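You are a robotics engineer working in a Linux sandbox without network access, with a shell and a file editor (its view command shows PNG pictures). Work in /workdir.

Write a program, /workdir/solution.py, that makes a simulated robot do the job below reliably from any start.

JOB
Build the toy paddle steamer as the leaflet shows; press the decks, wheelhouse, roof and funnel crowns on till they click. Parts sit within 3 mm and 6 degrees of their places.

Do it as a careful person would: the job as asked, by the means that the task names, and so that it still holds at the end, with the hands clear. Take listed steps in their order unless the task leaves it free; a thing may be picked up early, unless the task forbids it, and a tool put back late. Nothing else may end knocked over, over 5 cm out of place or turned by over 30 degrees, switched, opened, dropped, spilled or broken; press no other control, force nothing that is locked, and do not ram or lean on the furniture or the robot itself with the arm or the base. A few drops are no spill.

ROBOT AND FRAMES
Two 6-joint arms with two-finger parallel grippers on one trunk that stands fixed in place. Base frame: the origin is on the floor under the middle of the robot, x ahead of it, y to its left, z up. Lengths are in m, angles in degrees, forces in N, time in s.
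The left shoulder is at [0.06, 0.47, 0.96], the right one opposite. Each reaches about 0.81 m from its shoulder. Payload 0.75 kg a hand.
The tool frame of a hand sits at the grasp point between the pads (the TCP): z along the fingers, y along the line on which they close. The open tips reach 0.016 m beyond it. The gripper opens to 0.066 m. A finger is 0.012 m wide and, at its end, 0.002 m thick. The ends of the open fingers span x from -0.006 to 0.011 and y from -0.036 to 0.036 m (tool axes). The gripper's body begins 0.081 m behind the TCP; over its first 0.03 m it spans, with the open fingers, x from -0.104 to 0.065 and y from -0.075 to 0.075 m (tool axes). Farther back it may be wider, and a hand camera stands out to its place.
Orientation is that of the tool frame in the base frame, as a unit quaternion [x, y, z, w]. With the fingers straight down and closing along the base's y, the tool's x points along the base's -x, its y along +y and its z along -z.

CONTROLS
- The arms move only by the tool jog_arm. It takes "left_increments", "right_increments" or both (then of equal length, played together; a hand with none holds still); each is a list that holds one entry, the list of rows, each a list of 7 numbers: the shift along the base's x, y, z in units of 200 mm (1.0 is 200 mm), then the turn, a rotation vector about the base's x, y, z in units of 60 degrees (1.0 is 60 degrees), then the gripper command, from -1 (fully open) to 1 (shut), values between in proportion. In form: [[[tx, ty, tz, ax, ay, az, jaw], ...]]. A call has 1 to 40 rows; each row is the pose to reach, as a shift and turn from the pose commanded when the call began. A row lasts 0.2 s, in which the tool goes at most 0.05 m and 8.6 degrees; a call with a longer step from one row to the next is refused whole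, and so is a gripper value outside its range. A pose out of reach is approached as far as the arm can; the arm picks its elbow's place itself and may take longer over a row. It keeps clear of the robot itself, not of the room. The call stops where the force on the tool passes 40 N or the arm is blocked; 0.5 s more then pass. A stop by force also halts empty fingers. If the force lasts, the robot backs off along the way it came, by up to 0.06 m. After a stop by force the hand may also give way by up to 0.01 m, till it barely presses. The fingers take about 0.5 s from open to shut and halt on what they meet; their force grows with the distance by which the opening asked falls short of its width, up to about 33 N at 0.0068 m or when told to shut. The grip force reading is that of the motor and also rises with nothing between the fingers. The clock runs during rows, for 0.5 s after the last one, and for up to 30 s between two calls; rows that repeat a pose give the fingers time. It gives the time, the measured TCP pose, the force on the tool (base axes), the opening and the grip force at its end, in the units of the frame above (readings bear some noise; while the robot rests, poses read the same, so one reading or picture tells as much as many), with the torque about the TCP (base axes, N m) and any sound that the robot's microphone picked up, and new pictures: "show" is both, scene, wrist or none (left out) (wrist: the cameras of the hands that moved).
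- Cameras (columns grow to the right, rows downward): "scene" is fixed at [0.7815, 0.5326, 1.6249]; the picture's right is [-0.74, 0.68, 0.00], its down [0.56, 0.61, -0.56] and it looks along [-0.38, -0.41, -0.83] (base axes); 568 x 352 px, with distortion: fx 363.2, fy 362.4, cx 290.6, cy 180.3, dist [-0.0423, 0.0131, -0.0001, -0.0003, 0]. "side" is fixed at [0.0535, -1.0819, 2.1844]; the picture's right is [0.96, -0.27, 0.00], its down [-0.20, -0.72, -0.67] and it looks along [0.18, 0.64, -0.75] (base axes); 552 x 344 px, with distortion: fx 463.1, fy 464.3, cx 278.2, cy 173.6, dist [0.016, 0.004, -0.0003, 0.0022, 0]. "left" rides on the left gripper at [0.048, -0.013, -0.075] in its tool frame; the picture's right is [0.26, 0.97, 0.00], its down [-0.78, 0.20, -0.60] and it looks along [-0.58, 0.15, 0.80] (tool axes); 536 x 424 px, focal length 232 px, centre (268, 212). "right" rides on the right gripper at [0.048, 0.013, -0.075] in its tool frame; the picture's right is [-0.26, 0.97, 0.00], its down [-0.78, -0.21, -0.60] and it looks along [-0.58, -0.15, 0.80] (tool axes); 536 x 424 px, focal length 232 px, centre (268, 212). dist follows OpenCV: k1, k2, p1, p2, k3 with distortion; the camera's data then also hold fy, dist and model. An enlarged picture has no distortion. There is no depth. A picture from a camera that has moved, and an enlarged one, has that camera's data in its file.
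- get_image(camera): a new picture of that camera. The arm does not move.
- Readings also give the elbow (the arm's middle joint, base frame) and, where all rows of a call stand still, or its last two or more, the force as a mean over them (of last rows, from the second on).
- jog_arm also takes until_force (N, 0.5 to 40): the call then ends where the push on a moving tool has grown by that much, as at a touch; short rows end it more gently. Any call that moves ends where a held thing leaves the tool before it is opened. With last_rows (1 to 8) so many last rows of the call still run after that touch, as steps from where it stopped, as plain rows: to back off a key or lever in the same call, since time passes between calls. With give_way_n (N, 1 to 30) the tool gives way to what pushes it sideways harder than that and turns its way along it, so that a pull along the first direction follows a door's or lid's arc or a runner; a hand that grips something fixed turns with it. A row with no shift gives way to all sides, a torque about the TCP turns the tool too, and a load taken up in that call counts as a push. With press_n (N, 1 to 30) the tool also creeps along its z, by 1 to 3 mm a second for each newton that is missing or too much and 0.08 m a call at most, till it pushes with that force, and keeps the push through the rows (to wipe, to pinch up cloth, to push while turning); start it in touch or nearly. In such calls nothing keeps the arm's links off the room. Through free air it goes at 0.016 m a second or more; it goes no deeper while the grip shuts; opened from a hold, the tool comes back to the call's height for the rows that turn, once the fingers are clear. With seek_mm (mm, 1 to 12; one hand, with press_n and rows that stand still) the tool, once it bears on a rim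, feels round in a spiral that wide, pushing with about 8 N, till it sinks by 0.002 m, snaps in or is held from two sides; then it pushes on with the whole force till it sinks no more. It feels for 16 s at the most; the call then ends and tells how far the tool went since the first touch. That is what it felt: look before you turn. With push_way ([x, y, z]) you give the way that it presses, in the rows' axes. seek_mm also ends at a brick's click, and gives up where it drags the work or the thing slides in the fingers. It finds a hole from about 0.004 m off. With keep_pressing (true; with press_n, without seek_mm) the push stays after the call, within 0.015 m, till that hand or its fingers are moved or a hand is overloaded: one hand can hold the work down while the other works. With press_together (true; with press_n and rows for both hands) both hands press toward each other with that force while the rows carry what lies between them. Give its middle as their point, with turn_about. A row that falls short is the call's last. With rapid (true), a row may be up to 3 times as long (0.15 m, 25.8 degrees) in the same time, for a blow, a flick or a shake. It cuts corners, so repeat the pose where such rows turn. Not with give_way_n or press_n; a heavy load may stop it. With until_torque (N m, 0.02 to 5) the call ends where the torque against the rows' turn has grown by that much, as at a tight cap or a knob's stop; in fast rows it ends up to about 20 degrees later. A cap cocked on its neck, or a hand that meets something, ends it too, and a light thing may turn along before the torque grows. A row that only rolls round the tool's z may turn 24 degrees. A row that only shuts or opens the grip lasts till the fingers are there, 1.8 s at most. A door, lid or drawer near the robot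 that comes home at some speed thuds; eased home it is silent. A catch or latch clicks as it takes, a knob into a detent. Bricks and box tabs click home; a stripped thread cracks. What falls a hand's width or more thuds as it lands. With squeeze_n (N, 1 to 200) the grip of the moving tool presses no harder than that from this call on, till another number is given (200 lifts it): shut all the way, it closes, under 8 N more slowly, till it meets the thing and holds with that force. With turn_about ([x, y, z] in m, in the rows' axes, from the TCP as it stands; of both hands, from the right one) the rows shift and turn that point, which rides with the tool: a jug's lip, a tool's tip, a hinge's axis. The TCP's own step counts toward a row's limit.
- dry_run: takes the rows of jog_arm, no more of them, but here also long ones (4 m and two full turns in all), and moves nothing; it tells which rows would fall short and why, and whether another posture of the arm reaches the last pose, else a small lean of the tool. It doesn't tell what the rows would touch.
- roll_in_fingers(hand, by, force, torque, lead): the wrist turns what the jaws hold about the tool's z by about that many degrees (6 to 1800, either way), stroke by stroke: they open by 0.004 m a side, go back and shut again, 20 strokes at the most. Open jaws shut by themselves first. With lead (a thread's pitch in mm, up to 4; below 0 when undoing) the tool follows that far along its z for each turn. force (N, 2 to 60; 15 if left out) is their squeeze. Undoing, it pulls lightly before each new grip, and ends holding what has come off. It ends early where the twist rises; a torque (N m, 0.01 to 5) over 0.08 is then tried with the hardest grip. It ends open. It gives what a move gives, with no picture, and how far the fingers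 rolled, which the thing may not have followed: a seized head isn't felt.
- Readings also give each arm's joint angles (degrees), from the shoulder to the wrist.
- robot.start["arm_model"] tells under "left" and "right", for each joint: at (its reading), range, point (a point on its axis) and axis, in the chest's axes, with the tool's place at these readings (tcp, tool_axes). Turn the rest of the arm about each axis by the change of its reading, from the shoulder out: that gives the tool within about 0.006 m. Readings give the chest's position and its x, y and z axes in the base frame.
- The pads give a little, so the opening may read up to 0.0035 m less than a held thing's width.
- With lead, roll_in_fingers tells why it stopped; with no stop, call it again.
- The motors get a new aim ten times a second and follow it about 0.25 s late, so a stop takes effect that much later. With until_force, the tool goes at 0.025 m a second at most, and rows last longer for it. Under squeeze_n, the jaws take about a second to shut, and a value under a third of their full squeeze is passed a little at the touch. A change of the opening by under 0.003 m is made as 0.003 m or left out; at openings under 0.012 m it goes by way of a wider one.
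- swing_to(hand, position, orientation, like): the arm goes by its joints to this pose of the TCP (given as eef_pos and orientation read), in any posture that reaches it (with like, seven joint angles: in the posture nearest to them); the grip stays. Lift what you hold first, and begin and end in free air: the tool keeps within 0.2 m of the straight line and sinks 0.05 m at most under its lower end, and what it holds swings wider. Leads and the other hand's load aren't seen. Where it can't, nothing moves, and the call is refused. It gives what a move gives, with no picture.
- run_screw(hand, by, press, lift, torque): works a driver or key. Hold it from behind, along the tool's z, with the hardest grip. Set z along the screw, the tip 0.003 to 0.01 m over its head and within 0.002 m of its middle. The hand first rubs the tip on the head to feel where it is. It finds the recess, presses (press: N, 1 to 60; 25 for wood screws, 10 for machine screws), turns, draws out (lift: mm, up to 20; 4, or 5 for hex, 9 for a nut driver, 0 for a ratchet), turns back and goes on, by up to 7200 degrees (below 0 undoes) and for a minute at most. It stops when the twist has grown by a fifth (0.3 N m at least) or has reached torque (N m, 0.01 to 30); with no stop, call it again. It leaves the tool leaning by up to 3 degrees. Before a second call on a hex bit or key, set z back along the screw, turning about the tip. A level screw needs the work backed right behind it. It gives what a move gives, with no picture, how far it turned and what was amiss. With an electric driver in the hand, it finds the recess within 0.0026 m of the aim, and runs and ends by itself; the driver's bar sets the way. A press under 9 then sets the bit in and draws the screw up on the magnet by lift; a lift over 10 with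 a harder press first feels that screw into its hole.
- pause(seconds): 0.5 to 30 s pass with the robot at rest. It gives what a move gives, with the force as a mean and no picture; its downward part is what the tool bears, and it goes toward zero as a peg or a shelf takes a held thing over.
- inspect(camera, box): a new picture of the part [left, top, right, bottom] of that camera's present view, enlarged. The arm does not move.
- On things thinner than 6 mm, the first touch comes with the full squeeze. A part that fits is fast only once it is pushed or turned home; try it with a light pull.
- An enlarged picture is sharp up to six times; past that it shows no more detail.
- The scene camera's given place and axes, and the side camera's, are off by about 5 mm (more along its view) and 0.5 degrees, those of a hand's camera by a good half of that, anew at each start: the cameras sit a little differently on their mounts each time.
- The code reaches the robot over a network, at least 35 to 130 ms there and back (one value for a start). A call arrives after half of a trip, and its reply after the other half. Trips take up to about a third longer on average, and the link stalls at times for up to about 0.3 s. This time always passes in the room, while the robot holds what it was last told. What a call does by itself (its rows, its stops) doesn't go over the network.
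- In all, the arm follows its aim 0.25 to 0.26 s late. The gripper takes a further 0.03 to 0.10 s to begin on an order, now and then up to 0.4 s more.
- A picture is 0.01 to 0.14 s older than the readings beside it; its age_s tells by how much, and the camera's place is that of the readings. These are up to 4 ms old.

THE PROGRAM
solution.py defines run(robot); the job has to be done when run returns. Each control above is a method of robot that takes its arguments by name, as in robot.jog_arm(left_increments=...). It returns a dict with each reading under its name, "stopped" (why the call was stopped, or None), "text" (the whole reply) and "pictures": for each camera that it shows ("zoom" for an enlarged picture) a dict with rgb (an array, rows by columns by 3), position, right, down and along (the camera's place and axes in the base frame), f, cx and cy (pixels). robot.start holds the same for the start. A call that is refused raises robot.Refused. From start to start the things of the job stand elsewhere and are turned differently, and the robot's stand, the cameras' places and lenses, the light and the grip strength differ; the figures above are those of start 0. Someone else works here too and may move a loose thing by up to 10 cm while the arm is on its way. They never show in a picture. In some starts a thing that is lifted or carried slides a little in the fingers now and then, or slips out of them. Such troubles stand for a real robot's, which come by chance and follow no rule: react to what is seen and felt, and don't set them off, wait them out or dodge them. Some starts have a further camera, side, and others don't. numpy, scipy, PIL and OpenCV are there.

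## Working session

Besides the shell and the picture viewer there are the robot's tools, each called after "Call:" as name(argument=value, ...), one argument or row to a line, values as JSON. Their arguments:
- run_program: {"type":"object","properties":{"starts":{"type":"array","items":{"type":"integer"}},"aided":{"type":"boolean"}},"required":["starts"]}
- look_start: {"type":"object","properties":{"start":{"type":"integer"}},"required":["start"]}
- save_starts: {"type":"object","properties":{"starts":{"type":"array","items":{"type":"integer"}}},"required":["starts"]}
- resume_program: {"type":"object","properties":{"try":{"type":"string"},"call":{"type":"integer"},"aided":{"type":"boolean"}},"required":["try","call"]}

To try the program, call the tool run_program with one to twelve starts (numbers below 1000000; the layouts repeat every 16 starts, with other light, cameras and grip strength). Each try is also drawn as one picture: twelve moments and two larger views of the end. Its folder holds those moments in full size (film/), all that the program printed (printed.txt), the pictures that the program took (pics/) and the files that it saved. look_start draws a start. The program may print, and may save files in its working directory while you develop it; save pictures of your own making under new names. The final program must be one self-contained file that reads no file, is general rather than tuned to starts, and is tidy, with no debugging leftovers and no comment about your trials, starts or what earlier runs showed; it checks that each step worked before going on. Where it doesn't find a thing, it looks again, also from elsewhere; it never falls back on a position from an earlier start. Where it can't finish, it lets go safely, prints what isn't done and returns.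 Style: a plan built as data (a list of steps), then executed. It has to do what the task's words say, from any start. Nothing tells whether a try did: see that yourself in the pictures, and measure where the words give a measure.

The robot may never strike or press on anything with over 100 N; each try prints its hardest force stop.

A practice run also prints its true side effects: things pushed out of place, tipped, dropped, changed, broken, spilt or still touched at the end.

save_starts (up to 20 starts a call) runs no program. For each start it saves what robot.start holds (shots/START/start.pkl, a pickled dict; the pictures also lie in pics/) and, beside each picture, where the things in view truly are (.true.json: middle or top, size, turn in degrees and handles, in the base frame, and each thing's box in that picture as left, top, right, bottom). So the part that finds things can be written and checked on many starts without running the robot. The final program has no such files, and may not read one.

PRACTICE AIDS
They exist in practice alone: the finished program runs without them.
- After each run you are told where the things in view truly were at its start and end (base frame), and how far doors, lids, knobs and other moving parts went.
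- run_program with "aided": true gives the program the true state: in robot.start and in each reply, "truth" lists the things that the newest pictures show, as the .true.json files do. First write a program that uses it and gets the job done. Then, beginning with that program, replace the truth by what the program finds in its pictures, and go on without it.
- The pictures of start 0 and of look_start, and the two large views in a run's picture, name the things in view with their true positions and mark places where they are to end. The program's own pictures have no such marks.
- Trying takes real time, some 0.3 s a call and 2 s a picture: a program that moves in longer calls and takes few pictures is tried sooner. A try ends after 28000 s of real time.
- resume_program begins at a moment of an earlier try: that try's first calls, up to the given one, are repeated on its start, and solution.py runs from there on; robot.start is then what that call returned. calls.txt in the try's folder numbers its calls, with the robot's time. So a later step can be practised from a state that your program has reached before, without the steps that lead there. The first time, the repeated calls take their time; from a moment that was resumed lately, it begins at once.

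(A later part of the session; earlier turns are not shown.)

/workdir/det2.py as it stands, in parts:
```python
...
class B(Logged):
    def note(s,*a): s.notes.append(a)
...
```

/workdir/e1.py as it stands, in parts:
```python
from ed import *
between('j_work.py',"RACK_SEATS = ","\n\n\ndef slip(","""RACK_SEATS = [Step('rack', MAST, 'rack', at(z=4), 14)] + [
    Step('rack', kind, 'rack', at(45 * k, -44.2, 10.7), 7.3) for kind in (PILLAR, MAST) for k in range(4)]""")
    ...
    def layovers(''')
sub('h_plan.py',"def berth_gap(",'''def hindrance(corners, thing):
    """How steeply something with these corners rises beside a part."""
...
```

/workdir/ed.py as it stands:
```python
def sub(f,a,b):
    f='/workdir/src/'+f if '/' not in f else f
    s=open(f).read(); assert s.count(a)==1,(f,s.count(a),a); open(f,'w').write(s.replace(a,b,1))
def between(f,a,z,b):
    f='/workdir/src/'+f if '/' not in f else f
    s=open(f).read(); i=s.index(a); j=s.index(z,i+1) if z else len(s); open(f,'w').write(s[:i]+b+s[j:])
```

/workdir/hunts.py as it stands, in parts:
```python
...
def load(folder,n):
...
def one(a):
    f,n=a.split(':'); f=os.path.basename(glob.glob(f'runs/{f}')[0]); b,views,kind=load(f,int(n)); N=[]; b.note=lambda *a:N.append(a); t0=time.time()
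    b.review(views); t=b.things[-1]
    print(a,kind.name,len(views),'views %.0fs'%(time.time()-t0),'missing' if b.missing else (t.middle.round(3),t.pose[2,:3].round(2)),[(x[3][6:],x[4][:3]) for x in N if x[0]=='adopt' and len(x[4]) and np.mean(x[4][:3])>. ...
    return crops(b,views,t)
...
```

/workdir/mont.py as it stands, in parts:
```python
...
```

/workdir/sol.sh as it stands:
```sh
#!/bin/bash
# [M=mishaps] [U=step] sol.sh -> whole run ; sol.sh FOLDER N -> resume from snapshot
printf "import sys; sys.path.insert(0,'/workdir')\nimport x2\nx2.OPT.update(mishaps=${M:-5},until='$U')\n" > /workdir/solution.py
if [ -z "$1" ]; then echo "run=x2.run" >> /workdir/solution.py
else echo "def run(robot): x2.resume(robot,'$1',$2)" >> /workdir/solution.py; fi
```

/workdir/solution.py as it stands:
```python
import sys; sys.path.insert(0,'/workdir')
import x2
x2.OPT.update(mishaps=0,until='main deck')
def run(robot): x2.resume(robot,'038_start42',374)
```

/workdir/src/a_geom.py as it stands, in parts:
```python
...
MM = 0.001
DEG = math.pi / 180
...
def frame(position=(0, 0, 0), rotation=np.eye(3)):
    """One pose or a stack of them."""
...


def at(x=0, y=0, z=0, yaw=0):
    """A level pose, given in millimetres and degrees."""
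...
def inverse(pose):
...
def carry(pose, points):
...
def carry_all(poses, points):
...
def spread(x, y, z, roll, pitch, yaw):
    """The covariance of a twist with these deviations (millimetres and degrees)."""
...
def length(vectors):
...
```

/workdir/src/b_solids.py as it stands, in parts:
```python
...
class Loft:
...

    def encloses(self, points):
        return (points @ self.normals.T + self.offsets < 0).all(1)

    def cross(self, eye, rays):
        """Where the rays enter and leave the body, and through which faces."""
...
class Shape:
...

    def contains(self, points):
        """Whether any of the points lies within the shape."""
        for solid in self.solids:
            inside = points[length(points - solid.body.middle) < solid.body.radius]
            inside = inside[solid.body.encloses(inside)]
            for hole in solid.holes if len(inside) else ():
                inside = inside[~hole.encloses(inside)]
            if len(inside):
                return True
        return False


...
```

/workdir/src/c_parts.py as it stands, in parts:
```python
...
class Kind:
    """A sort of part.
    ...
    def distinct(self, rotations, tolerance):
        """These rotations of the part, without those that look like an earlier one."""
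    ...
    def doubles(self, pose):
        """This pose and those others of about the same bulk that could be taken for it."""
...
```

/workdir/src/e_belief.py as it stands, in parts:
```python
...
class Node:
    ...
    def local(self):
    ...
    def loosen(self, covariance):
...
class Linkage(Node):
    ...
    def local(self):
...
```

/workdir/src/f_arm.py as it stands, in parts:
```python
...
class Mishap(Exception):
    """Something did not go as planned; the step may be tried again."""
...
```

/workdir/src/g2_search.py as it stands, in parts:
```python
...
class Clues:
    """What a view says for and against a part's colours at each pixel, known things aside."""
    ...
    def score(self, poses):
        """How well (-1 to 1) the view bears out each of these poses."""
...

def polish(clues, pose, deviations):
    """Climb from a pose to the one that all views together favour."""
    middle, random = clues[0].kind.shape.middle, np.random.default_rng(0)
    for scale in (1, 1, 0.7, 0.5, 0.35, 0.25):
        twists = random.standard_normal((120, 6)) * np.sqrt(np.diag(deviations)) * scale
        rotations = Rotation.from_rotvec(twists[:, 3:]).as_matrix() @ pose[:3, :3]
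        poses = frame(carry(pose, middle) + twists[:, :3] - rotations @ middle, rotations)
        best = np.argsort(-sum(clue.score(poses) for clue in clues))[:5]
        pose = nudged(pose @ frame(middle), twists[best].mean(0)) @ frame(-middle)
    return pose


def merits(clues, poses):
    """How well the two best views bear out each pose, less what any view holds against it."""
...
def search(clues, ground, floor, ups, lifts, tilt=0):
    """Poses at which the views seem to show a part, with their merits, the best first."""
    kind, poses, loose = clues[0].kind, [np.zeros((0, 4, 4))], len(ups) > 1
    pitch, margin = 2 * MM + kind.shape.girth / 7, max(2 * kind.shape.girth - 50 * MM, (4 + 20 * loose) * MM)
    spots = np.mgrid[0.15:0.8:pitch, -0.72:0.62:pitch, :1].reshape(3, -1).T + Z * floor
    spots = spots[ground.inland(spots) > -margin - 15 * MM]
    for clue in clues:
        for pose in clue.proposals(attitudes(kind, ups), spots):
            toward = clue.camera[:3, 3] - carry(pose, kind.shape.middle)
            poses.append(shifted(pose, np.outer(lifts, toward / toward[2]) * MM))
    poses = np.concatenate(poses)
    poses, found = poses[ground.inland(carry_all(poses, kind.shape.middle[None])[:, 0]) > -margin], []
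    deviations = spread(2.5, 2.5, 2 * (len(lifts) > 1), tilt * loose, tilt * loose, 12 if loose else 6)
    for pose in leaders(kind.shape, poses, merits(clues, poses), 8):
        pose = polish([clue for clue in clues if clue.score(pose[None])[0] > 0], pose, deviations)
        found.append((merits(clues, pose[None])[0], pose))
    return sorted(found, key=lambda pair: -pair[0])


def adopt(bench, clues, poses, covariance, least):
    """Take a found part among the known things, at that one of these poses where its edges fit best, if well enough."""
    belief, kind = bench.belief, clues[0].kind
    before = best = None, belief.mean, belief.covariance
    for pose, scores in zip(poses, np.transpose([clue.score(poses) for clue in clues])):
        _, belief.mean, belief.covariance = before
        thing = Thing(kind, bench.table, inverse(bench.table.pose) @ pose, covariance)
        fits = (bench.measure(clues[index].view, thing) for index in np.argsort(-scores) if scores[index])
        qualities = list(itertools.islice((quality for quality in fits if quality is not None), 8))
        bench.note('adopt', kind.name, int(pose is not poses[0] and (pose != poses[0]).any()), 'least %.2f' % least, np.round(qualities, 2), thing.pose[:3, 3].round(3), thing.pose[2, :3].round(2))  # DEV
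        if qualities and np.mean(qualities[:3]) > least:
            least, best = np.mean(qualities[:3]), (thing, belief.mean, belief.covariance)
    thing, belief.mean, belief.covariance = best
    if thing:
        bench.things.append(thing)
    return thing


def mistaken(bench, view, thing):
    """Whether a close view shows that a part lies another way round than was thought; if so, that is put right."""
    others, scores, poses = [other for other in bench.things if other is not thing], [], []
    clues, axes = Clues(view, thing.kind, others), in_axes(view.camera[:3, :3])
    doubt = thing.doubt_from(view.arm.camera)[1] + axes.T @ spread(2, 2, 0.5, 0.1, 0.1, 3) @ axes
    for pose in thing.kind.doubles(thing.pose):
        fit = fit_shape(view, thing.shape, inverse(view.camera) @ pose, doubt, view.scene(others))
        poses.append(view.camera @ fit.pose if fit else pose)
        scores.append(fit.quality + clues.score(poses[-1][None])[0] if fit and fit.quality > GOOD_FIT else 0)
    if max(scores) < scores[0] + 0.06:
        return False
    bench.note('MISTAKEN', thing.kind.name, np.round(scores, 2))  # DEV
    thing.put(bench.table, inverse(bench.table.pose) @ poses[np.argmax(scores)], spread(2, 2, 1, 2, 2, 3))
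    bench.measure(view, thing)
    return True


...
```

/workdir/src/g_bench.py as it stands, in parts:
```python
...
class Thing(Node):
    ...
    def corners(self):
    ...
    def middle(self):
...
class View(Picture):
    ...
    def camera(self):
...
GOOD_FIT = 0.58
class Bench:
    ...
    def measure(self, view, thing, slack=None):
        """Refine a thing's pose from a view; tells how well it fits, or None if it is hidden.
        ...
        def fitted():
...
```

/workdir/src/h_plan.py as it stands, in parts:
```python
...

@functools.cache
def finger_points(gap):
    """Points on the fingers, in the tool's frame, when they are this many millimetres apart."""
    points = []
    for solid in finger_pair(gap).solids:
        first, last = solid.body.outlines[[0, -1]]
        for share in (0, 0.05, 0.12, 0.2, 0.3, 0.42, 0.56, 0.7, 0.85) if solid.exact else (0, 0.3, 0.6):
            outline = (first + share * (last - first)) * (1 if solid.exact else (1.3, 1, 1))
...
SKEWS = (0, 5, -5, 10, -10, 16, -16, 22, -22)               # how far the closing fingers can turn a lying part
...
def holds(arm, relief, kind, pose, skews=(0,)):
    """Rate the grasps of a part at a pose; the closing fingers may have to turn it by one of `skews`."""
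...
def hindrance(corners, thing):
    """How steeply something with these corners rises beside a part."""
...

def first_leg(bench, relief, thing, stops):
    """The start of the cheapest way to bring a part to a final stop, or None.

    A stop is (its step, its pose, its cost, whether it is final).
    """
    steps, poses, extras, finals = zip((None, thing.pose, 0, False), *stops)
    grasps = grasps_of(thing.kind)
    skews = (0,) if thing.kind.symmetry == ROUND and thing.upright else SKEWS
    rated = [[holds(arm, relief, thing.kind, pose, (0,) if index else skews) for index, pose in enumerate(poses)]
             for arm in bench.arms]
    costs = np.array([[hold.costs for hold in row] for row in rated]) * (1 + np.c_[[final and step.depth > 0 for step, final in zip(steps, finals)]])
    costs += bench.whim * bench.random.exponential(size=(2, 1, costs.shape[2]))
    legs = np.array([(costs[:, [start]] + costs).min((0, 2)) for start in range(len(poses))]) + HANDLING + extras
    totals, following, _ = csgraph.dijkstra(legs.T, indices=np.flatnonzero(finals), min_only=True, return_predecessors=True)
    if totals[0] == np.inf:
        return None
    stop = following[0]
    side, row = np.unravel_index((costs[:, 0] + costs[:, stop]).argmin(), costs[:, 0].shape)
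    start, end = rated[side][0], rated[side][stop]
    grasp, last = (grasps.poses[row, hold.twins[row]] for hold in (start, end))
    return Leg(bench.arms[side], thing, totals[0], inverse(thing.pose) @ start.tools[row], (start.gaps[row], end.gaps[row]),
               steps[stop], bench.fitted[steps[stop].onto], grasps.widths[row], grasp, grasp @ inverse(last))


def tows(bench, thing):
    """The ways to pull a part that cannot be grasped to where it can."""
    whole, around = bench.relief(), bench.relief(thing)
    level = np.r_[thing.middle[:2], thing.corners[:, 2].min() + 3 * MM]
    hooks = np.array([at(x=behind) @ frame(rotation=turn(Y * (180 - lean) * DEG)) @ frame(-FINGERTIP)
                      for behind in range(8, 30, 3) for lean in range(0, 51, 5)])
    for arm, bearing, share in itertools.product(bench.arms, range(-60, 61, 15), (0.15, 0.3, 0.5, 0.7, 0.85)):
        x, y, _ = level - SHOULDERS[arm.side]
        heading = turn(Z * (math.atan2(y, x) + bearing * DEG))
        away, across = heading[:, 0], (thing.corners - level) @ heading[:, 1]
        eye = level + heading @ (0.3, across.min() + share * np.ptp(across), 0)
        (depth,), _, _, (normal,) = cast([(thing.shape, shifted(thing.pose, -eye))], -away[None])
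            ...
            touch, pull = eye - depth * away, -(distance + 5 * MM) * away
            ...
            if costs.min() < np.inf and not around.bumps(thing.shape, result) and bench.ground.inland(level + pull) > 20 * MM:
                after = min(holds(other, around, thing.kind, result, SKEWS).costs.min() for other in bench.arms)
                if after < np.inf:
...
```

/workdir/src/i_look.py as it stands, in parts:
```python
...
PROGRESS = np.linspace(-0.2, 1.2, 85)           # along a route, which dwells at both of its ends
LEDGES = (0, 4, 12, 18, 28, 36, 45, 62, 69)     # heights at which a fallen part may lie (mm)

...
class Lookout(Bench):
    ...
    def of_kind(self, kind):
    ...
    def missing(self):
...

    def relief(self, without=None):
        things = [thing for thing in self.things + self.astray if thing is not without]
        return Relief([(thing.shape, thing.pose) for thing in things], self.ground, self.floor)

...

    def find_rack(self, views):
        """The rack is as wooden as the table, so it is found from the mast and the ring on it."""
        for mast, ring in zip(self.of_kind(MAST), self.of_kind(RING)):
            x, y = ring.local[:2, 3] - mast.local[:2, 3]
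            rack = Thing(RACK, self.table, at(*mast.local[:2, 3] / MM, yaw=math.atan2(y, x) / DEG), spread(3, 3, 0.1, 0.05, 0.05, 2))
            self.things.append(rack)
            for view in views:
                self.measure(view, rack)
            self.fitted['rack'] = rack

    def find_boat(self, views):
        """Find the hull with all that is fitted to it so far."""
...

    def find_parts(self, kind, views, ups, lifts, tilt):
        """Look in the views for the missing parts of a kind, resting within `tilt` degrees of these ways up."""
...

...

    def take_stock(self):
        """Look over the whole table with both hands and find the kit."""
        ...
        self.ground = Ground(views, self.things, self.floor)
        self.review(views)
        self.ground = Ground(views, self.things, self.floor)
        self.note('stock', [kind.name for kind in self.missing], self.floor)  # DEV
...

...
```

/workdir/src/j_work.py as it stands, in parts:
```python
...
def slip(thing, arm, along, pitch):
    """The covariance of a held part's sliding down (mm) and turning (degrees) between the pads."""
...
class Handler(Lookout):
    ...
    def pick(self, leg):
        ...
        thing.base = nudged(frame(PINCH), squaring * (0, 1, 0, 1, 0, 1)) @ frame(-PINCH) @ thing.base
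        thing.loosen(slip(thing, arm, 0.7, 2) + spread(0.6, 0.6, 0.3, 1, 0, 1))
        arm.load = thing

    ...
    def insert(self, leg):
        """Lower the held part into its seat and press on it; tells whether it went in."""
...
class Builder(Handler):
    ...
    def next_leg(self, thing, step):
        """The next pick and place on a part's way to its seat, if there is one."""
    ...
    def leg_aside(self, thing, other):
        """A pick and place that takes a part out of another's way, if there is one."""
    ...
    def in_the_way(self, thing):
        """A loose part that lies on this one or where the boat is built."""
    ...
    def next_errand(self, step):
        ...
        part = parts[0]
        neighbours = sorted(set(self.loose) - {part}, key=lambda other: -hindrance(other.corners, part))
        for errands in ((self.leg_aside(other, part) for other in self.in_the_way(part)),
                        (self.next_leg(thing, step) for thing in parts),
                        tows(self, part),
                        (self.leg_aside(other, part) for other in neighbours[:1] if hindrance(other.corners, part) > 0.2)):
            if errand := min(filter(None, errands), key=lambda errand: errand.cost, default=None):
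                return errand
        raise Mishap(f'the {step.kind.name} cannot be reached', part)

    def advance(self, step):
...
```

View /workdir/v/a.png

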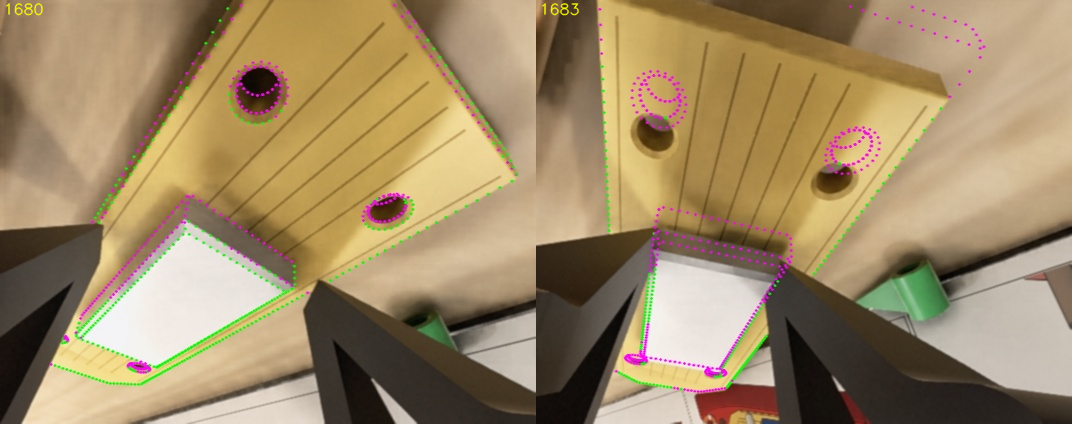

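```bash
cd /workdir && cat > /tmp/e.py <<'EOF'
import sys; sys.path.insert(0,'/workdir')
from ed import *
sub('j_work.py',"""        thing.loosen(slip(thing, arm, 0.7, 2) + spread(0.6, 0.6, 0.3, 1, 0, 1))
""","""        skid = np.r_[np.cross(Y, arm.tool.pose[2, :3]) * leg.width / 2 * length(squaring[3::2]), 0, 0, 0]
        thing.loosen(slip(thing, arm, 0.7, 2) + spread(0.6, 0.6, 0.3, 1, 0, 1) + np.outer(skid, skid))
""")
# rack: may be re-found from its old pose too
between('i_look.py',"    def find_rack","    def find_boat",'''    def find_rack(self, views):
        """The rack is as wooden as the table, so it is found from the mast and the ring on it."""
        poses = [self.fitted['rack'].pose] if 'rack' in self.fitted else []
        for mast, ring in zip(self.of_kind(MAST), self.of_kind(RING)):
            x, y = ring.local[:2, 3] - mast.local[:2, 3]
            poses.append(self.table.pose @ at(*mast.local[:2, 3] / MM, yaw=math.atan2(y, x) / DEG))
        clues = [Clues(view, RACK, self.things) for view in views]
        if poses and adopt(self, clues, np.array(poses), spread(3, 3, 0.1, 0.05, 0.05, 2), 0):
            self.fitted['rack'] = self.things[-1]

''')
sub('i_look.py',"""    def relief(self, without=None):
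        things = [thing for thing in self.things + self.astray if thing is not without]""","""    def relief(self, *without):
        things = [thing for thing in self.things + self.astray if thing not in without]""")
sub('i_look.py',"LEDGES = (0, 4, 12, 18, 28, 36, 45, 62, 69)     # heights at which a fallen part may lie (mm)",
                "LEDGES = tuple(range(0, 112, 4))                # heights at which a fallen part may lie (mm)")
sub('h_plan.py',"""    totals, following, _ = csgraph""","""    legs += 3 * bench.whim * bench.random.exponential(size=len(poses))
    totals, following, _ = csgraph""")
sub('h_plan.py',"""def tows(bench, thing):""",'''def easiest_hold(bench, relief, kind, pose):
    return min(holds(arm, relief, kind, pose, SKEWS).costs.min() for arm in bench.arms)


def blockers(bench, thing):
    """The fewest of a part's neighbours without which it could be grasped."""
    others = sorted(set(bench.loose) - {thing}, key=lambda other: -hindrance(other.corners, thing))
    groups = (group for count in range(4) for group in itertools.combinations(others[:4], count))
    return next((group for group in groups
                 if easiest_hold(bench, bench.relief(thing, *group), thing.kind, thing.pose) < np.inf), ())


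def tows(bench, thing):''')
sub('h_plan.py',"after = min(holds(other, around, thing.kind, result, SKEWS).costs.min() for other in bench.arms)","after = easiest_hold(bench, around, thing.kind, result)")
sub('j_work.py',"        neighbours = sorted(set(self.loose) - {part}, key=lambda other: -hindrance(other.corners, part))\n","")
sub('j_work.py',"""        for errands in ((self.leg_aside(other, part) for other in self.in_the_way(part)),
                        (self.next_leg(thing, step) for thing in parts),
                        tows(self, part),
                        (self.leg_aside(other, part) for other in neighbours[:1] if hindrance(other.corners, part) > 0.2)):
            if errand := min(filter(None, errands), key=lambda errand: errand.cost, default=None):
                return errand
        raise Mishap(f'the {step.kind.name} cannot be reached', part)
""","""        errand = (cheapest(self.leg_aside(other, part) for other in self.in_the_way(part))
                  or cheapest(self.next_leg(thing, step) for thing in parts)
                  or cheapest(tows(self, part))
                  or cheapest(self.leg_aside(other, part) for other in blockers(self, part)))
        if not errand:
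            raise Mishap(f'the {step.kind.name} cannot be reached', part)
        return errand
""")
sub('h_plan.py',"def first_leg(",'''def cheapest(errands):
    return min(filter(None, errands), key=lambda errand: errand.cost, default=None)


def first_leg(''')
# search in all attitudes
sub('g2_search.py',"def polish(",'''@functools.cache
def tumbles(kind):
    """Rotations of a part all round, look-alikes left out."""
    return kind.distinct(Rotation.random(3000, 0).as_matrix(), 16 * DEG)


def polish(''')
sub('g2_search.py',"""        pose = polish([clue for clue in clues if clue.score(pose[None])[0] > 0], pose, deviations)
""","""        witnesses = [clue for clue in clues if clue.score(pose[None])[0] > 0]
        pose = polish(witnesses, pose, deviations)
        for _ in range(2 if loose and len(lifts) > 1 else 0):
            rivals = frame(carry(pose, kind.shape.middle), tumbles(kind)) @ frame(-kind.shape.middle)
            rivals = np.r_[[pose], rivals]
            pose = polish(witnesses, rivals[merits(clues, rivals).argmax()], deviations)
""")
sub('g2_search.py',"""        if qualities and np.mean(qualities[:3]) > least:
            least, best = np.mean(qualities[:3]), (thing, belief.mean, belief.covariance)
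""","""        quality = np.mean(qualities[:3] + [0.4] * (len(qualities) < 2))
        if qualities and quality > least and not clashes(bench, thing):
            least, best = quality, (thing, belief.mean, belief.covariance)
""")
sub('g2_search.py',"def adopt(",'''def clashes(bench, thing):
    """Whether a part would reach well into the table or into a known thing."""
    return thing.kind.pinches and (thing.corners[:, 2].min() < bench.floor - 4 * MM or any(
        other.shape.contains(carry(inverse(other.pose), thing.corners), 2.5 * MM) for other in bench.things))


def adopt(''')
sub('b_solids.py',"""    def encloses(self, points):
        return (points @ self.normals.T + self.offsets < 0).all(1)""","""    def encloses(self, points, depth):
        return (points @ self.normals.T + self.offsets < -depth).all(1)""")
sub('b_solids.py','''    def contains(self, points):
        """Whether any of the points lies within the shape."""''','''    def contains(self, points, depth=0):
        """Whether any of the points lies at least this deep within the shape."""''')
sub('b_solids.py',"solid.body.encloses(inside)]","solid.body.encloses(inside, depth)]")
sub('b_solids.py',"hole.encloses(inside)]","hole.encloses(inside, -depth)]")
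EOF
python /tmp/e.py; grep -E "MISHAP stopped|MISHAP the (life ring|ballast|main deck|upper deck) is not where" runs/03[4-8]*/log.txt | cut -c1-100; cat det2.py
```

```text
runs/036_start38/log.txt:[777 841s] MISHAP stopped in row 4 (right hand): the held thing left the to
runs/036_start38/log.txt:[800 861s] MISHAP the upper deck is not where it was
runs/036_start42/log.txt:[241 274s] MISHAP stopped in row 11 (right hand): the held thing left the t
runs/036_start42/log.txt:[264 294s] MISHAP the ballast is not where it was
runs/036_start42/log.txt:[517 546s] MISHAP the main deck is not where it was
runs/036_start43/log.txt:[294 328s] MISHAP stopped in row 4 (left hand): the held thing left the too
runs/038_start38/log.txt:[403 448s] MISHAP the main deck is not where it was
runs/038_start38/log.txt:[1151 1250s] MISHAP stopped in row 4 (left hand): the held thing left the t
runs/038_start42/log.txt:[120 141s] MISHAP stopped in row 4 (right hand): the held thing left the to
runs/038_start42/log.txt:[918 981s] MISHAP stopped in row 7 (left hand): the held thing left the too
runs/038_start42/log.txt:[1062 1093s] MISHAP the life ring is not where it was
runs/038_start42/log.txt:[1125 1143s] MISHAP the life ring is not where it was
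"""Replay surveys; print adoptions; save layouts to v/lay*.pkl and overlays of the stands."""
from reg import *
import types
from mont import mont
LAY=pickle.load(open('/workdir/layouts.pkl','rb'))
class B(Logged):
    def note(s,*a): s.notes.append(a)
    def hunt(s,*a): pass
    def panorama(s,*a):
        v=(next(s.given,None) or s.views[-1]) if s.given else super().panorama(*a); s.views.append(v); return v
def survey(f):
    if f[:3] in ('016','017'):
        st,log=pickle.load(open(f'/workdir/runs/{f}/log.pkl','rb')); b=B(types.SimpleNamespace(start=st))
        def gen():
            for i,l in list(enumerate(log))[::4]:
                arm=b.arms[l['hand']=='right']; arm.read(l['read']); b.wood.setdefault(arm,wood_colour(l)); v=View(sharpened(l,[(m['box'],m) for m in log[i+1:i+3]]),b.wood[arm],arm); b.measure_fingers(v); yield v
        b.given=gen()
    else: b=B(Play(f)); b.given=None
    b.views=[]; b.notes=[]; b.take_stock(); return b
def one(f):
    b=survey(f); s=int(f.split('start')[1]); A=[(a[1],a[2],float(a[3][6:]),float(np.mean(a[4][:3])) if len(a[4]) else 0) for a in b.notes if a[0]=='adopt']
    bad=[t['name'] for t in LAY[s%16] if min(length((x.middle-t['centre'])[:2]) for x in b.things)>.028]
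    print(f,'missing',[k.name for k in b.missing],bad or '',(b.ground.stands[:2,3]/MM).round(),' '.join('%s%s %.2f/%.2f'%(k,'~'*(y>0),q,l) for k,y,l,q in A if q<l+.1 and (not y or q>l-.05)),flush=True)
    if f[:3] in ('016','017'): pickle.dump(([(t.kind.name,t.local) for t in b.things],b.ground),open(f'v/lay{s}.pkl','wb'))
    ims=[]
    for k in (3,6):
        v=b.views[k]; im=(v.rgb[...,::-1].clip(0,1)*255).astype(np.uint8).copy()
        for P in ([(0,430,0),(0,0,0),(156,0,270),(156,430,270),(0,430,0)],[(0,0,0),(0,-430,0),(170,-430,0),(22,-430,270),(22,0,270),(170,0,0),(0,0,0)]):
            P=np.concatenate([np.linspace(p,q,30) for p,q in zip(P,P[1:])])*MM; c=carry(inverse(v.camera),carry(b.ground.stands,P)+Z*b.floor)
            for p in v.project(c[c[:,2]>.01]): cv2.circle(im,tuple(p.astype(int).tolist()),4,(255,0,255),-1)
        ims.append(cv2.resize(im,None,fx=.22,fy=.22,interpolation=cv2.INTER_AREA))
    return ims
if __name__=='__main__':
    import multiprocessing as mp
    F=sorted((os.path.basename(p) for a in sys.argv[1:] for p in glob.glob(f'runs/{a}*')),key=lambda f:int(f.split('start')[1]))
    mont(sum(mp.Pool(2).map(one,F),[]),6,'v/a.png')
```

```bash
cd /workdir && cat > /tmp/e.py <<'EOF'
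import sys; sys.path.insert(0,'/workdir')
from ed import *
between('i_look.py',"    def find_rack","    def find_parts",'''    def adopt_base(self, clues, poses, known, covariance, least):
        """Adopt the hull or the rack at one of these poses; if it was `known` before, it stays the same thing."""
        poses = np.reshape(poses + ([known.pose] if known else []), (-1, 4, 4))
        found = adopt(self, clues, poses, covariance, least)
        if found and known:
            known.put(self.table, self.things.pop().local, spread(1.5, 1.5, 0.1, 0.05, 0.05, 1))
            self.things += [known] + known.riders
        return known or found

    def find_rack(self, views):
        """The rack is as wooden as the table, so it is found from the mast and the ring on it."""
        clues, poses = [Clues(view, RACK, self.things) for view in views], []
        for mast, ring in zip(self.of_kind(MAST), self.of_kind(RING)):
            x, y = ring.local[:2, 3] - mast.local[:2, 3]
            poses.append(self.table.pose @ at(*mast.local[:2, 3] / MM, yaw=math.atan2(y, x) / DEG))
        if rack := self.adopt_base(clues, poses, self.fitted.get('rack'), spread(3, 3, 0.1, 0.05, 0.05, 2), 0):
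            self.fitted['rack'] = rack

    def find_boat(self, views):
        """Find the hull with all that is fitted to it so far."""
        known = self.fitted.get('hull')
        kind = Kind('boat', known.whole, 'red') if known else HULL
        clues = [Clues(view, kind, self.things) for view in views]
        found = [pair for clue in clues for pair in search([clue], self.ground, self.floor, (HULL.up,), (0,))[:1]]
        poses = [double for _, pose in sorted(found, key=lambda pair: -pair[0])[:4] for double in HULL.doubles(pose)]
        self.adopt_base(clues, poses, known, spread(15, 15, 0.1, 0.05, 0.05, 5), GOOD_FIT)

''')
EOF
python /tmp/e.py; python hunts.py 038_start42:918 038_start42:120 036_start38:777 036_start42:241 036_start42:264 036_start43:294 038_start38:1151 036_start38:800
```

```text
038_start42:120 ballast 5 views 1s (array([ 0.482, -0.046,  0.743]), array([ 0., -0.,  1.])) [('0.58', array([0.94, 0.95, 0.68]))] []
036_start38:777 upper deck 5 views 1s (array([ 0.476, -0.353,  0.74 ]), array([0., 0., 1.])) [('0.58', array([0.65, 0.66, 0.64])), ('0.65', array([0.77, 0.75, 0.71]))] []
038_start42:918 life ring 5 views 2s (array([ 0.368, -0.009,  0.782]), array([-0.59, -0.17,  0.79])) [('0.58', array([0.7])), ('0.58', array([0.79])), ('0.58', array([0.77, 0.76, 0.71]))] []
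036_start42:241 ballast 5 views 7s (array([ 0.503, -0.212,  0.775]), array([0.61, 0.68, 0.41])) [('0.58', array([0.47, 0.56, 0.65])), ('0.58', array([0.81, 0.54, 0.32])), ('0.58', array([0.72, 0.8 , 0.43]))] []
036_start42:264 ballast 5 views 7s (array([ 0.494, -0.194,  0.775]), array([-0.22, -0.15, -0.96])) [('0.58', array([0.87, 0.67, 0.32])), ('0.58', array([0.6 , 0.73, 0.55])), ('0.58', array([0.73, 0.55, 0.92]))] []
036_start43:294 main deck 5 views 1s (array([0.611, 0.252, 0.746]), array([ 0., -0.,  1.])) [('0.58', array([0.68, 0.72, 0.69])), ('0.70', array([0.83, 0.79, 0.81]))] []
036_start38:800 upper deck 5 views 1s (array([ 0.527, -0.388,  0.741]), array([0., 0., 1.])) [('0.58', array([0.74, 0.75, 0.81])), ('0.77', array([0.64, 0.66, 0.68]))] []
038_start38:1151 main deck 5 views 7s (array([ 0.36 , -0.028,  0.768]), array([-0.01, -0.  ,  1.  ])) [('0.58', array([0.69, 0.61, 0.81])), ('0.58', array([0.84, 0.74, 0.64])), ('0.74', array([0.67, 0.75, 0.86]))] []
```

View /workdir/v/a.png

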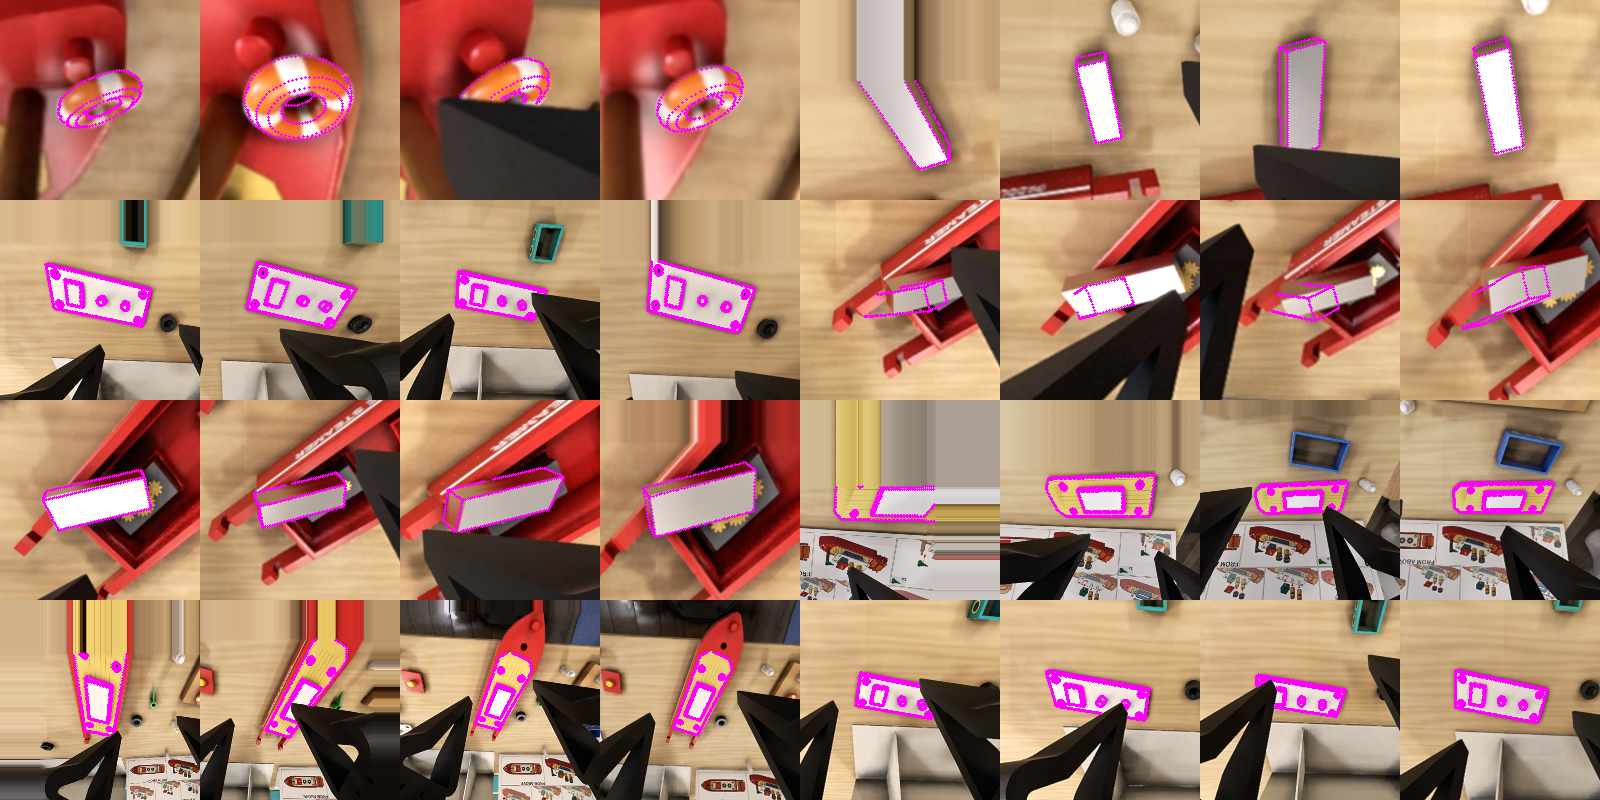

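```bash
cd /workdir && cat > t34.py <<'EOF'
from hunts import *
import i_look
for a in sys.argv[1:]:
    f,n=a.split(':'); b,views,kind=load(f,int(n)); b.note=lambda *a:None
    clues=[Clues(v,kind,b.things) for v in views]; print(a)
    for ups,lifts,tl in (((kind.up,),kind.lifts,.05),(kind.rests,(0,),1),(kind.rests,LEDGES,12)):
        for m,p in search(clues,b.ground,b.floor,ups,lifts,tl)[:3]:
            st=b.belief.mean,b.belief.covariance; N=[]; b.note=lambda *a:N.append(a)
            t=adopt(b,clues,p[None],spread(4,4,.1+tl/4,tl,tl,max(tl,5)),0)
            print('  ',tl,'%.2f'%m,N[0][4][:4],'' if not t else ('%.2f'%merits(clues,t.pose[None])[0],np.round([c.score(t.pose[None])[0] for c in clues],2),t.middle.round(3),t.pose[2,:3].round(2)))
            if t: b.things.pop()
            b.belief.mean,b.belief.covariance=st
EOF
python t34.py 036_start42:241 036_start42:264 038_start42:918
```

```text
036_start42:241
   0.05 0.61 [0.58 0.19 0.09 0.05] ('0.43', array([-0.04, -0.08,  0.74,  0.25,  0.05]), array([ 0.517, -0.223,  0.742]), array([ 0., -0.,  1.]))
   0.05 0.37 [0.74 0.7  0.08 0.09] 
   0.05 0.18 [0.21 0.21] 
   1 0.60 [0.87 0.52 0.38 0.09] 
   1 0.50 [0.35 0.43 0.28 0.28] ('0.50', array([0.37, 0.16, 0.22, 0.26, 0.63]), array([ 0.496, -0.208,  0.763]), array([ 1.  ,  0.04, -0.01]))
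   1 0.28 [0.15 0.11 0.09] ('0.28', array([-0.12,  0.24,  0.48,  0.  , -0.04]), array([ 0.688, -0.313,  0.742]), array([-0.01, -0.  ,  1.  ]))
   12 0.76 [0.75 0.78 0.11 0.14] ('0.39', array([-0.02, -0.03,  0.49,  0.4 , -0.05]), array([ 0.48 , -0.182,  0.797]), array([-0.13,  0.99,  0.02]))
   12 0.73 [0.91 0.92 0.91 0.85] ('0.52', array([0.25, 0.38, 0.52, 0.51, 0.24]), array([ 0.493, -0.193,  0.776]), array([-0.26,  0.14,  0.95]))
   12 0.73 [0.57 0.67 0.3  0.25] ('0.64', array([0.19, 0.4 , 0.61, 0.66, 0.21]), array([ 0.501, -0.205,  0.77 ]), array([0.22, 0.09, 0.97]))
036_start42:264
   0.05 0.50 [0.5  0.23 0.2  0.39] 
   0.05 0.33 [] 
   0.05 0.30 [] 
   1 0.51 [0.49 0.25 0.22 0.3 ] 
   1 0.47 [0.41 0.29 0.3  0.32] ('0.47', array([0.07, 0.09, 0.38, 0.57, 0.18]), array([ 0.498, -0.209,  0.764]), array([ 1.  , -0.03,  0.01]))
   1 0.43 [] 
   12 0.60 [0.9  0.33 0.09 0.25] 
   12 0.59 [0.56 0.53 0.68 0.48] ('0.17', array([-0.03,  0.22,  0.13, -0.  ,  0.16]), array([ 0.485, -0.19 ,  0.786]), array([ 0.03,  1.  , -0.04]))
   12 0.58 [0.83 0.63 0.3  0.12] 
038_start42:918
   0.05 0.56 [] 
   0.05 0.56 [0.57] 
   0.05 0.55 [0.72] 
   1 0.66 [0.86 0.23 0.1 ] 
   1 0.66 [0.8  0.21 0.1 ] 
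   1 0.58 [] 
   12 0.92 [0.76 0.77 0.69 0.81] ('0.86', array([0.51, 0.67, 0.89, 0.82, 0.  ]), array([ 0.368, -0.009,  0.783]), array([-0.52, -0.3 ,  0.8 ]))
   12 0.91 [0.79 0.77 0.7  0.82] ('0.87', array([0.49, 0.73, 0.92, 0.83, 0.  ]), array([ 0.368, -0.009,  0.783]), array([-0.21, -0.56, -0.8 ]))
   12 0.91 [0.77 0.76 0.71 0.81] ('0.86', array([0.51, 0.67, 0.9 , 0.82, 0.  ]), array([ 0.368, -0.009,  0.783]), array([-0.52, -0.3 ,  0.8 ]))
```

```bash
cd /workdir && cat > /tmp/e.py <<'EOF'
import sys; sys.path.insert(0,'/workdir')
from ed import *
between('g2_search.py',"        for _ in range(2 if loose","    return sorted(found","""        rivals = [pose]
        if loose and len(lifts) > 1:
            turned = frame(carry(pose, kind.shape.middle), tumbles(kind)) @ frame(-kind.shape.middle)
            rivals += [polish(witnesses, turned[row], deviations) for row in np.argsort(-merits(clues, turned))[:2]]
        found += zip(merits(clues, np.array(rivals)), rivals)
""")
between('g2_search.py',"def adopt(","def mistaken(",'''def adopt(bench, clues, poses, covariance, least):
    """Take a part among the known things, at that one of these poses where its edges fit best, if well enough."""
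    def fits(thing, scores):
        qualities = (bench.measure(clues[index].view, thing) for index in np.argsort(-scores) if scores[index])
        return (quality for quality in qualities if quality is not None)

    belief, kind = bench.belief, clues[0].kind
    before = best = None, (), belief.mean, belief.covariance
    for pose, scores in zip(poses, np.transpose([clue.score(poses) for clue in clues])):
        *_, belief.mean, belief.covariance = before
        thing = Thing(kind, bench.table, inverse(bench.table.pose) @ pose, covariance)
        remaining = fits(thing, scores)
        qualities = list(itertools.islice(remaining, 4))
        bench.note('adopt', kind.name, int(pose is not poses[0] and (pose != poses[0]).any()), 'least %.2f' % least, np.round(qualities, 2), thing.pose[:3, 3].round(3), thing.pose[2, :3].round(2))  # DEV
        qualities += [0.4] * (len(qualities) < 2)
        quality = np.average(qualities, weights=(1, 1, 1, 0.5)[:len(qualities)])
        if quality > least and not clashes(bench, thing):
            least, best = quality, (thing, remaining, belief.mean, belief.covariance)
    thing, remaining, belief.mean, belief.covariance = best
    if thing:
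        list(itertools.islice(remaining, 4))
        bench.things.append(thing)
    return thing


''')
between('i_look.py',"    def find_parts","    def take_stock",'''    def find_parts(self, kind, views, ups, lifts, tilt, least):
        """Look in the views for the missing parts of a kind, resting within `tilt` degrees of these ways up."""
        clues = [Clues(view, kind, self.things) for view in views]
        found = [(merit, double) for merit, pose in search(clues, self.ground, self.floor, ups, lifts, tilt) if merit > 0.15
                 for double in kind.doubles(pose) if ups is kind.rests or double[2, :3] @ pose[2, :3] > 0.9]
        doubt = spread(4, 4, 0.1 + tilt / 4, tilt, tilt, max(tilt, 5))
        while found and kind in self.missing:
            poses = np.array([pose for _, pose in found])
            middles = carry_all(poses, kind.shape.middle[None])[:, 0]
            rivals = length(middles - middles[0]) < (2 if lifts is LEDGES else 0.6) * kind.shape.radius
            adopt(self, clues, poses[rivals], doubt, max(least, 1 - found[0][0]))
            found = list(itertools.compress(found, ~rivals))

    def review(self, views, least):
        """Forget the loose things that are not where they were, and find what is missing.

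        A part is taken to lie flat if that fits with the quality `least`.
        """
        for thing in self.loose:
            near = [view for view in views if length(view.camera[:3, 3] - thing.middle) < 0.4]
            qualities = [quality for view in near if (quality := self.measure(view, thing)) is not None]
            if len(qualities) > 1 and max(qualities) < GOOD_FIT:
                self.note('GONE', thing.kind.name, qualities)  # DEV
                self.things.remove(thing)
        for kind in self.missing:
            if kind is HULL:
                self.find_boat(views)
            elif kind is RACK:
                self.find_rack(views)
            else:
                tilt = 12 if kind is WHEEL else 3 if any(kind.lifts) else 0.05
                self.find_parts(kind, views, (kind.up,), kind.lifts, tilt, least)
        for lifts, tilt, quality in (((0,), 1, least), (LEDGES, 12, GOOD_FIT)):
            for kind in self.missing:
                if kind not in (HULL, RACK):
                    self.find_parts(kind, views, kind.rests, lifts, tilt, quality)

''')
sub('i_look.py',"        self.review(views)\n        self.ground","        self.review(views, GOOD_FIT)\n        self.ground")
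sub('i_look.py',"                self.review(views)\n","                self.review(views, 0.7)\n")
sub('./hunts.py',"b.review(views)","b.review(views,.7)")
EOF
python /tmp/e.py; python hunts.py 038_start42:918 038_start42:120 036_start38:777 036_start42:241 036_start42:264 036_start43:294 038_start38:1151 036_start38:800 | cut -c1-140; cp v/a.png v/b.png; time python det2.py 016 017 038
```

```text
038_start42:120 ballast 5 views 1s (array([ 0.482, -0.046,  0.743]), array([ 0., -0.,  1.])) [('0.70', array([0.94, 0.95, 0.68]))] []
036_start38:777 upper deck 5 views 1s (array([ 0.476, -0.353,  0.74 ]), array([0., 0., 1.])) [('0.70', array([0.65, 0.66, 0.64])), ('0.70', 
038_start42:918 life ring 5 views 4s (array([ 0.367, -0.009,  0.783]), array([-0.12, -0.59, -0.79])) [('0.77', array([0.78, 0.55, 0.52])), (
036_start42:241 ballast 5 views 9s (array([ 0.493, -0.193,  0.776]), array([-0.26,  0.14,  0.95])) [('0.92', array([0.75, 0.55, 0.44])), ('0
036_start42:264 ballast 5 views 8s (array([ 0.493, -0.194,  0.776]), array([ 0.26, -0.16,  0.95])) [('0.88', array([0.59, 0.74, 0.55])), ('0
036_start43:294 main deck 5 views 1s (array([0.611, 0.252, 0.746]), array([ 0., -0.,  1.])) [('0.70', array([0.68, 0.72, 0.69])), ('0.70', a
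036_start38:800 upper deck 5 views 1s (array([ 0.527, -0.388,  0.741]), array([0., 0., 1.])) [('0.70', array([0.74, 0.75, 0.81])), ('0.76', 
038_start38:1151 main deck 5 views 19s (array([ 0.359, -0.028,  0.768]), array([-0.,  0.,  1.])) [('0.78', array([0.54, 0.86, 0.75])), ('0.7
016_start3 missing []  [ 626. -152.] hull~ 0.84/0.84 hull~ 0.86/0.84 paddle wheel~ 0.84/0.80 paddle wheel~ 0.82/0.83 upper deck 0.67/0.58 ballast~ 0.76/0.78
016_start0 missing ['pillar'] ['deck pillar'] [664.  94.] hull~ 0.82/0.81 hull~ 0.79/0.83 hull~ 0.79/0.83 mast 0.64/0.58 ballast~ 0.95/0.89 pillar 0.43/0.73 pillar 0.23/0.78 pillar 0.61/0.79 pillar 0.21/0.83 pillar 0.43/0.58 pillar 0.30/0.58 pillar 0.22/0.65 pillar 0.39/0.67 pillar 0.49/0.68 pillar 0.42/0.68 pillar 0.36/0.71 pillar 0.45/0.75 pillar 0.47/0.58 pillar 0.41/0.58 pillar~ 0.56/0.58 pillar 0.48/0.58 pillar 0.33/0.58 pillar 0.35/0.61
016_start4 missing []  [ 677. -150.] hull~ 0.78/0.79 hull~ 0.83/0.79 flag 0.56/0.58 flag~ 0.53/0.58 flag 0.37/0.58 flag 0.39/0.58 flag 0.22/0.58 flag 0.18/0.58 flag 0.41/0.58 flag 0.15/0.58 flag 0.53/0.58 flag~ 0.55/0.58
016_start1 missing []  [ 593. -148.] hull~ 0.85/0.86 hull~ 0.86/0.86 hull~ 0.85/0.86 paddle wheel~ 0.85/0.84 life ring 0.17/0.58 crown~ 0.88/0.88 flag~ 0.75/0.79
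016_start5 missing []  [ 627. -150.] hull~ 0.85/0.85 hull~ 0.85/0.85 main deck 0.60/0.58 main deck~ 0.65/0.60 upper deck 0.60/0.58 upper deck~ 0.69/0.60 life ring 0.20/0.58 life ring 0.66/0.58
016_start2 missing []  [634. -21.] hull~ 0.87/0.87 hull~ 0.87/0.87 hull~ 0.86/0.87 ballast~ 0.77/0.77 flag~ 0.84/0.86 flag~ 0.84/0.86
016_start6 missing []  [615. -46.] hull~ 0.82/0.82 hull~ 0.81/0.82 paddle wheel~ 0.83/0.84 upper deck 0.56/0.58 upper deck~ 0.64/0.58 crown~ 0.89/0.90 flag~ 0.91/0.86
017_start9 missing []  [615.  48.] hull~ 0.75/0.78 hull~ 0.75/0.78 hull~ 0.79/0.78 paddle wheel~ 0.77/0.81 wheelhouse 0.68/0.58 flag 0.48/0.58 flag 0.38/0.58 flag 0.44/0.58 flag 0.32/0.58 flag 0.28/0.58 flag 0.35/0.58 flag 0.23/0.65
016_start7 missing []  [605.  29.] hull~ 0.82/0.80 hull~ 0.81/0.82 hull~ 0.80/0.82 main deck 0.66/0.58 main deck~ 0.73/0.66 paddle wheel 0.33/0.58 paddle wheel~ 0.61/0.58 paddle wheel~ 0.61/0.61 upper deck 0.64/0.58 mast 0.66/0.58 crown 0.63/0.58 flag~ 0.85/0.83
017_start10 missing []  [ 685. -179.] hull~ 0.80/0.79 hull~ 0.80/0.80 hull~ 0.84/0.80 paddle wheel 0.41/0.58 upper deck 0.65/0.58 upper deck~ 0.73/0.67 saloon~ 0.94/0.93 ballast~ 0.87/0.86 flag~ 0.93/0.95
017_start8 missing []  [630. -56.] hull~ 0.83/0.81 hull~ 0.87/0.81 hull~ 0.86/0.84 upper deck 0.59/0.58 upper deck~ 0.63/0.59 wheelhouse 0.65/0.58 flag~ 0.92/0.92
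017_start11 missing []  [669. -35.] hull~ 0.82/0.76 hull~ 0.80/0.79 hull~ 0.77/0.79 paddle wheel~ 0.89/0.87 upper deck 0.57/0.58 upper deck~ 0.66/0.58 life ring 0.24/0.58 life ring 0.25/0.58 life ring 0.21/0.58 life ring 0.19/0.58 ballast~ 0.82/0.82 ballast~ 0.84/0.82
017_start12 missing []  [654.  23.] hull~ 0.85/0.83 hull~ 0.85/0.84 hull~ 0.82/0.84 paddle wheel~ 0.80/0.80 upper deck 0.60/0.58 ballast~ 0.87/0.88 ballast~ 0.87/0.88
017_start15 missing []  [630. -31.] hull~ 0.76/0.79 hull~ 0.82/0.79 hull~ 0.82/0.79 paddle wheel~ 0.70/0.70 upper deck 0.58/0.58 upper deck~ 0.63/0.58 ballast~ 0.72/0.67
017_start13 missing []  [602. -71.] hull~ 0.78/0.81 hull~ 0.78/0.81 hull~ 0.78/0.81 upper deck 0.59/0.58 life ring 0.65/0.58 flag~ 0.88/0.91
017_start14 missing []  [646. -62.] hull~ 0.83/0.84 hull~ 0.87/0.84 hull~ 0.83/0.87 paddle wheel~ 0.85/0.85 upper deck 0.58/0.58 upper deck~ 0.67/0.58
038_start36 missing []  [ 672. -156.] hull~ 0.75/0.77 hull~ 0.76/0.77 hull~ 0.75/0.77 paddle wheel~ 0.80/0.82 upper deck 0.62/0.58 upper deck~ 0.70/0.61 ballast~ 0.80/0.78 flag 0.49/0.58 flag~ 0.56/0.58 flag 0.52/0.58 flag 0.38/0.58 flag 0.45/0.61 flag 0.27/0.67 flag 0.47/0.58 flag~ 0.56/0.58 flag~ 0.57/0.58 flag 0.51/0.58 flag 0.51/0.58 flag 0.45/0.58 flag 0.67/0.58 flag~ 0.77/0.80 flag~ 0.77/0.80 flag~ 0.76/0.80 flag~ 0.85/0.80 flag~ 0.79/0.84 flag~ 0.87/0.84 flag~ 0.82/0.86
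038_start38 missing []  [613. -44.] hull~ 0.83/0.82 hull~ 0.84/0.84 hull~ 0.84/0.84 ballast~ 0.93/0.90 ballast~ 0.85/0.90
038_start41 missing []  [613.  48.] hull~ 0.82/0.85 hull~ 0.86/0.85 hull~ 0.85/0.85 paddle wheel~ 0.79/0.83 upper deck 0.63/0.58 ballast~ 0.80/0.84 flag 0.51/0.58 flag 0.36/0.58 flag 0.44/0.58 flag 0.49/0.58 flag 0.30/0.58 flag 0.41/0.58 flag 0.30/0.58 flag 0.44/0.58
038_start42 missing []  [ 687. -179.] hull~ 0.77/0.81 hull~ 0.82/0.81 hull~ 0.77/0.81 paddle wheel~ 0.83/0.84 paddle wheel~ 0.83/0.84 upper deck 0.58/0.58 upper deck~ 0.68/0.59 saloon~ 0.73/0.75
real	3m39.619s
user	6m38.757s
sys	0m13.887s
```

```bash
cd /workdir && M=4 ./sol.sh
```

```text
(no output)
```

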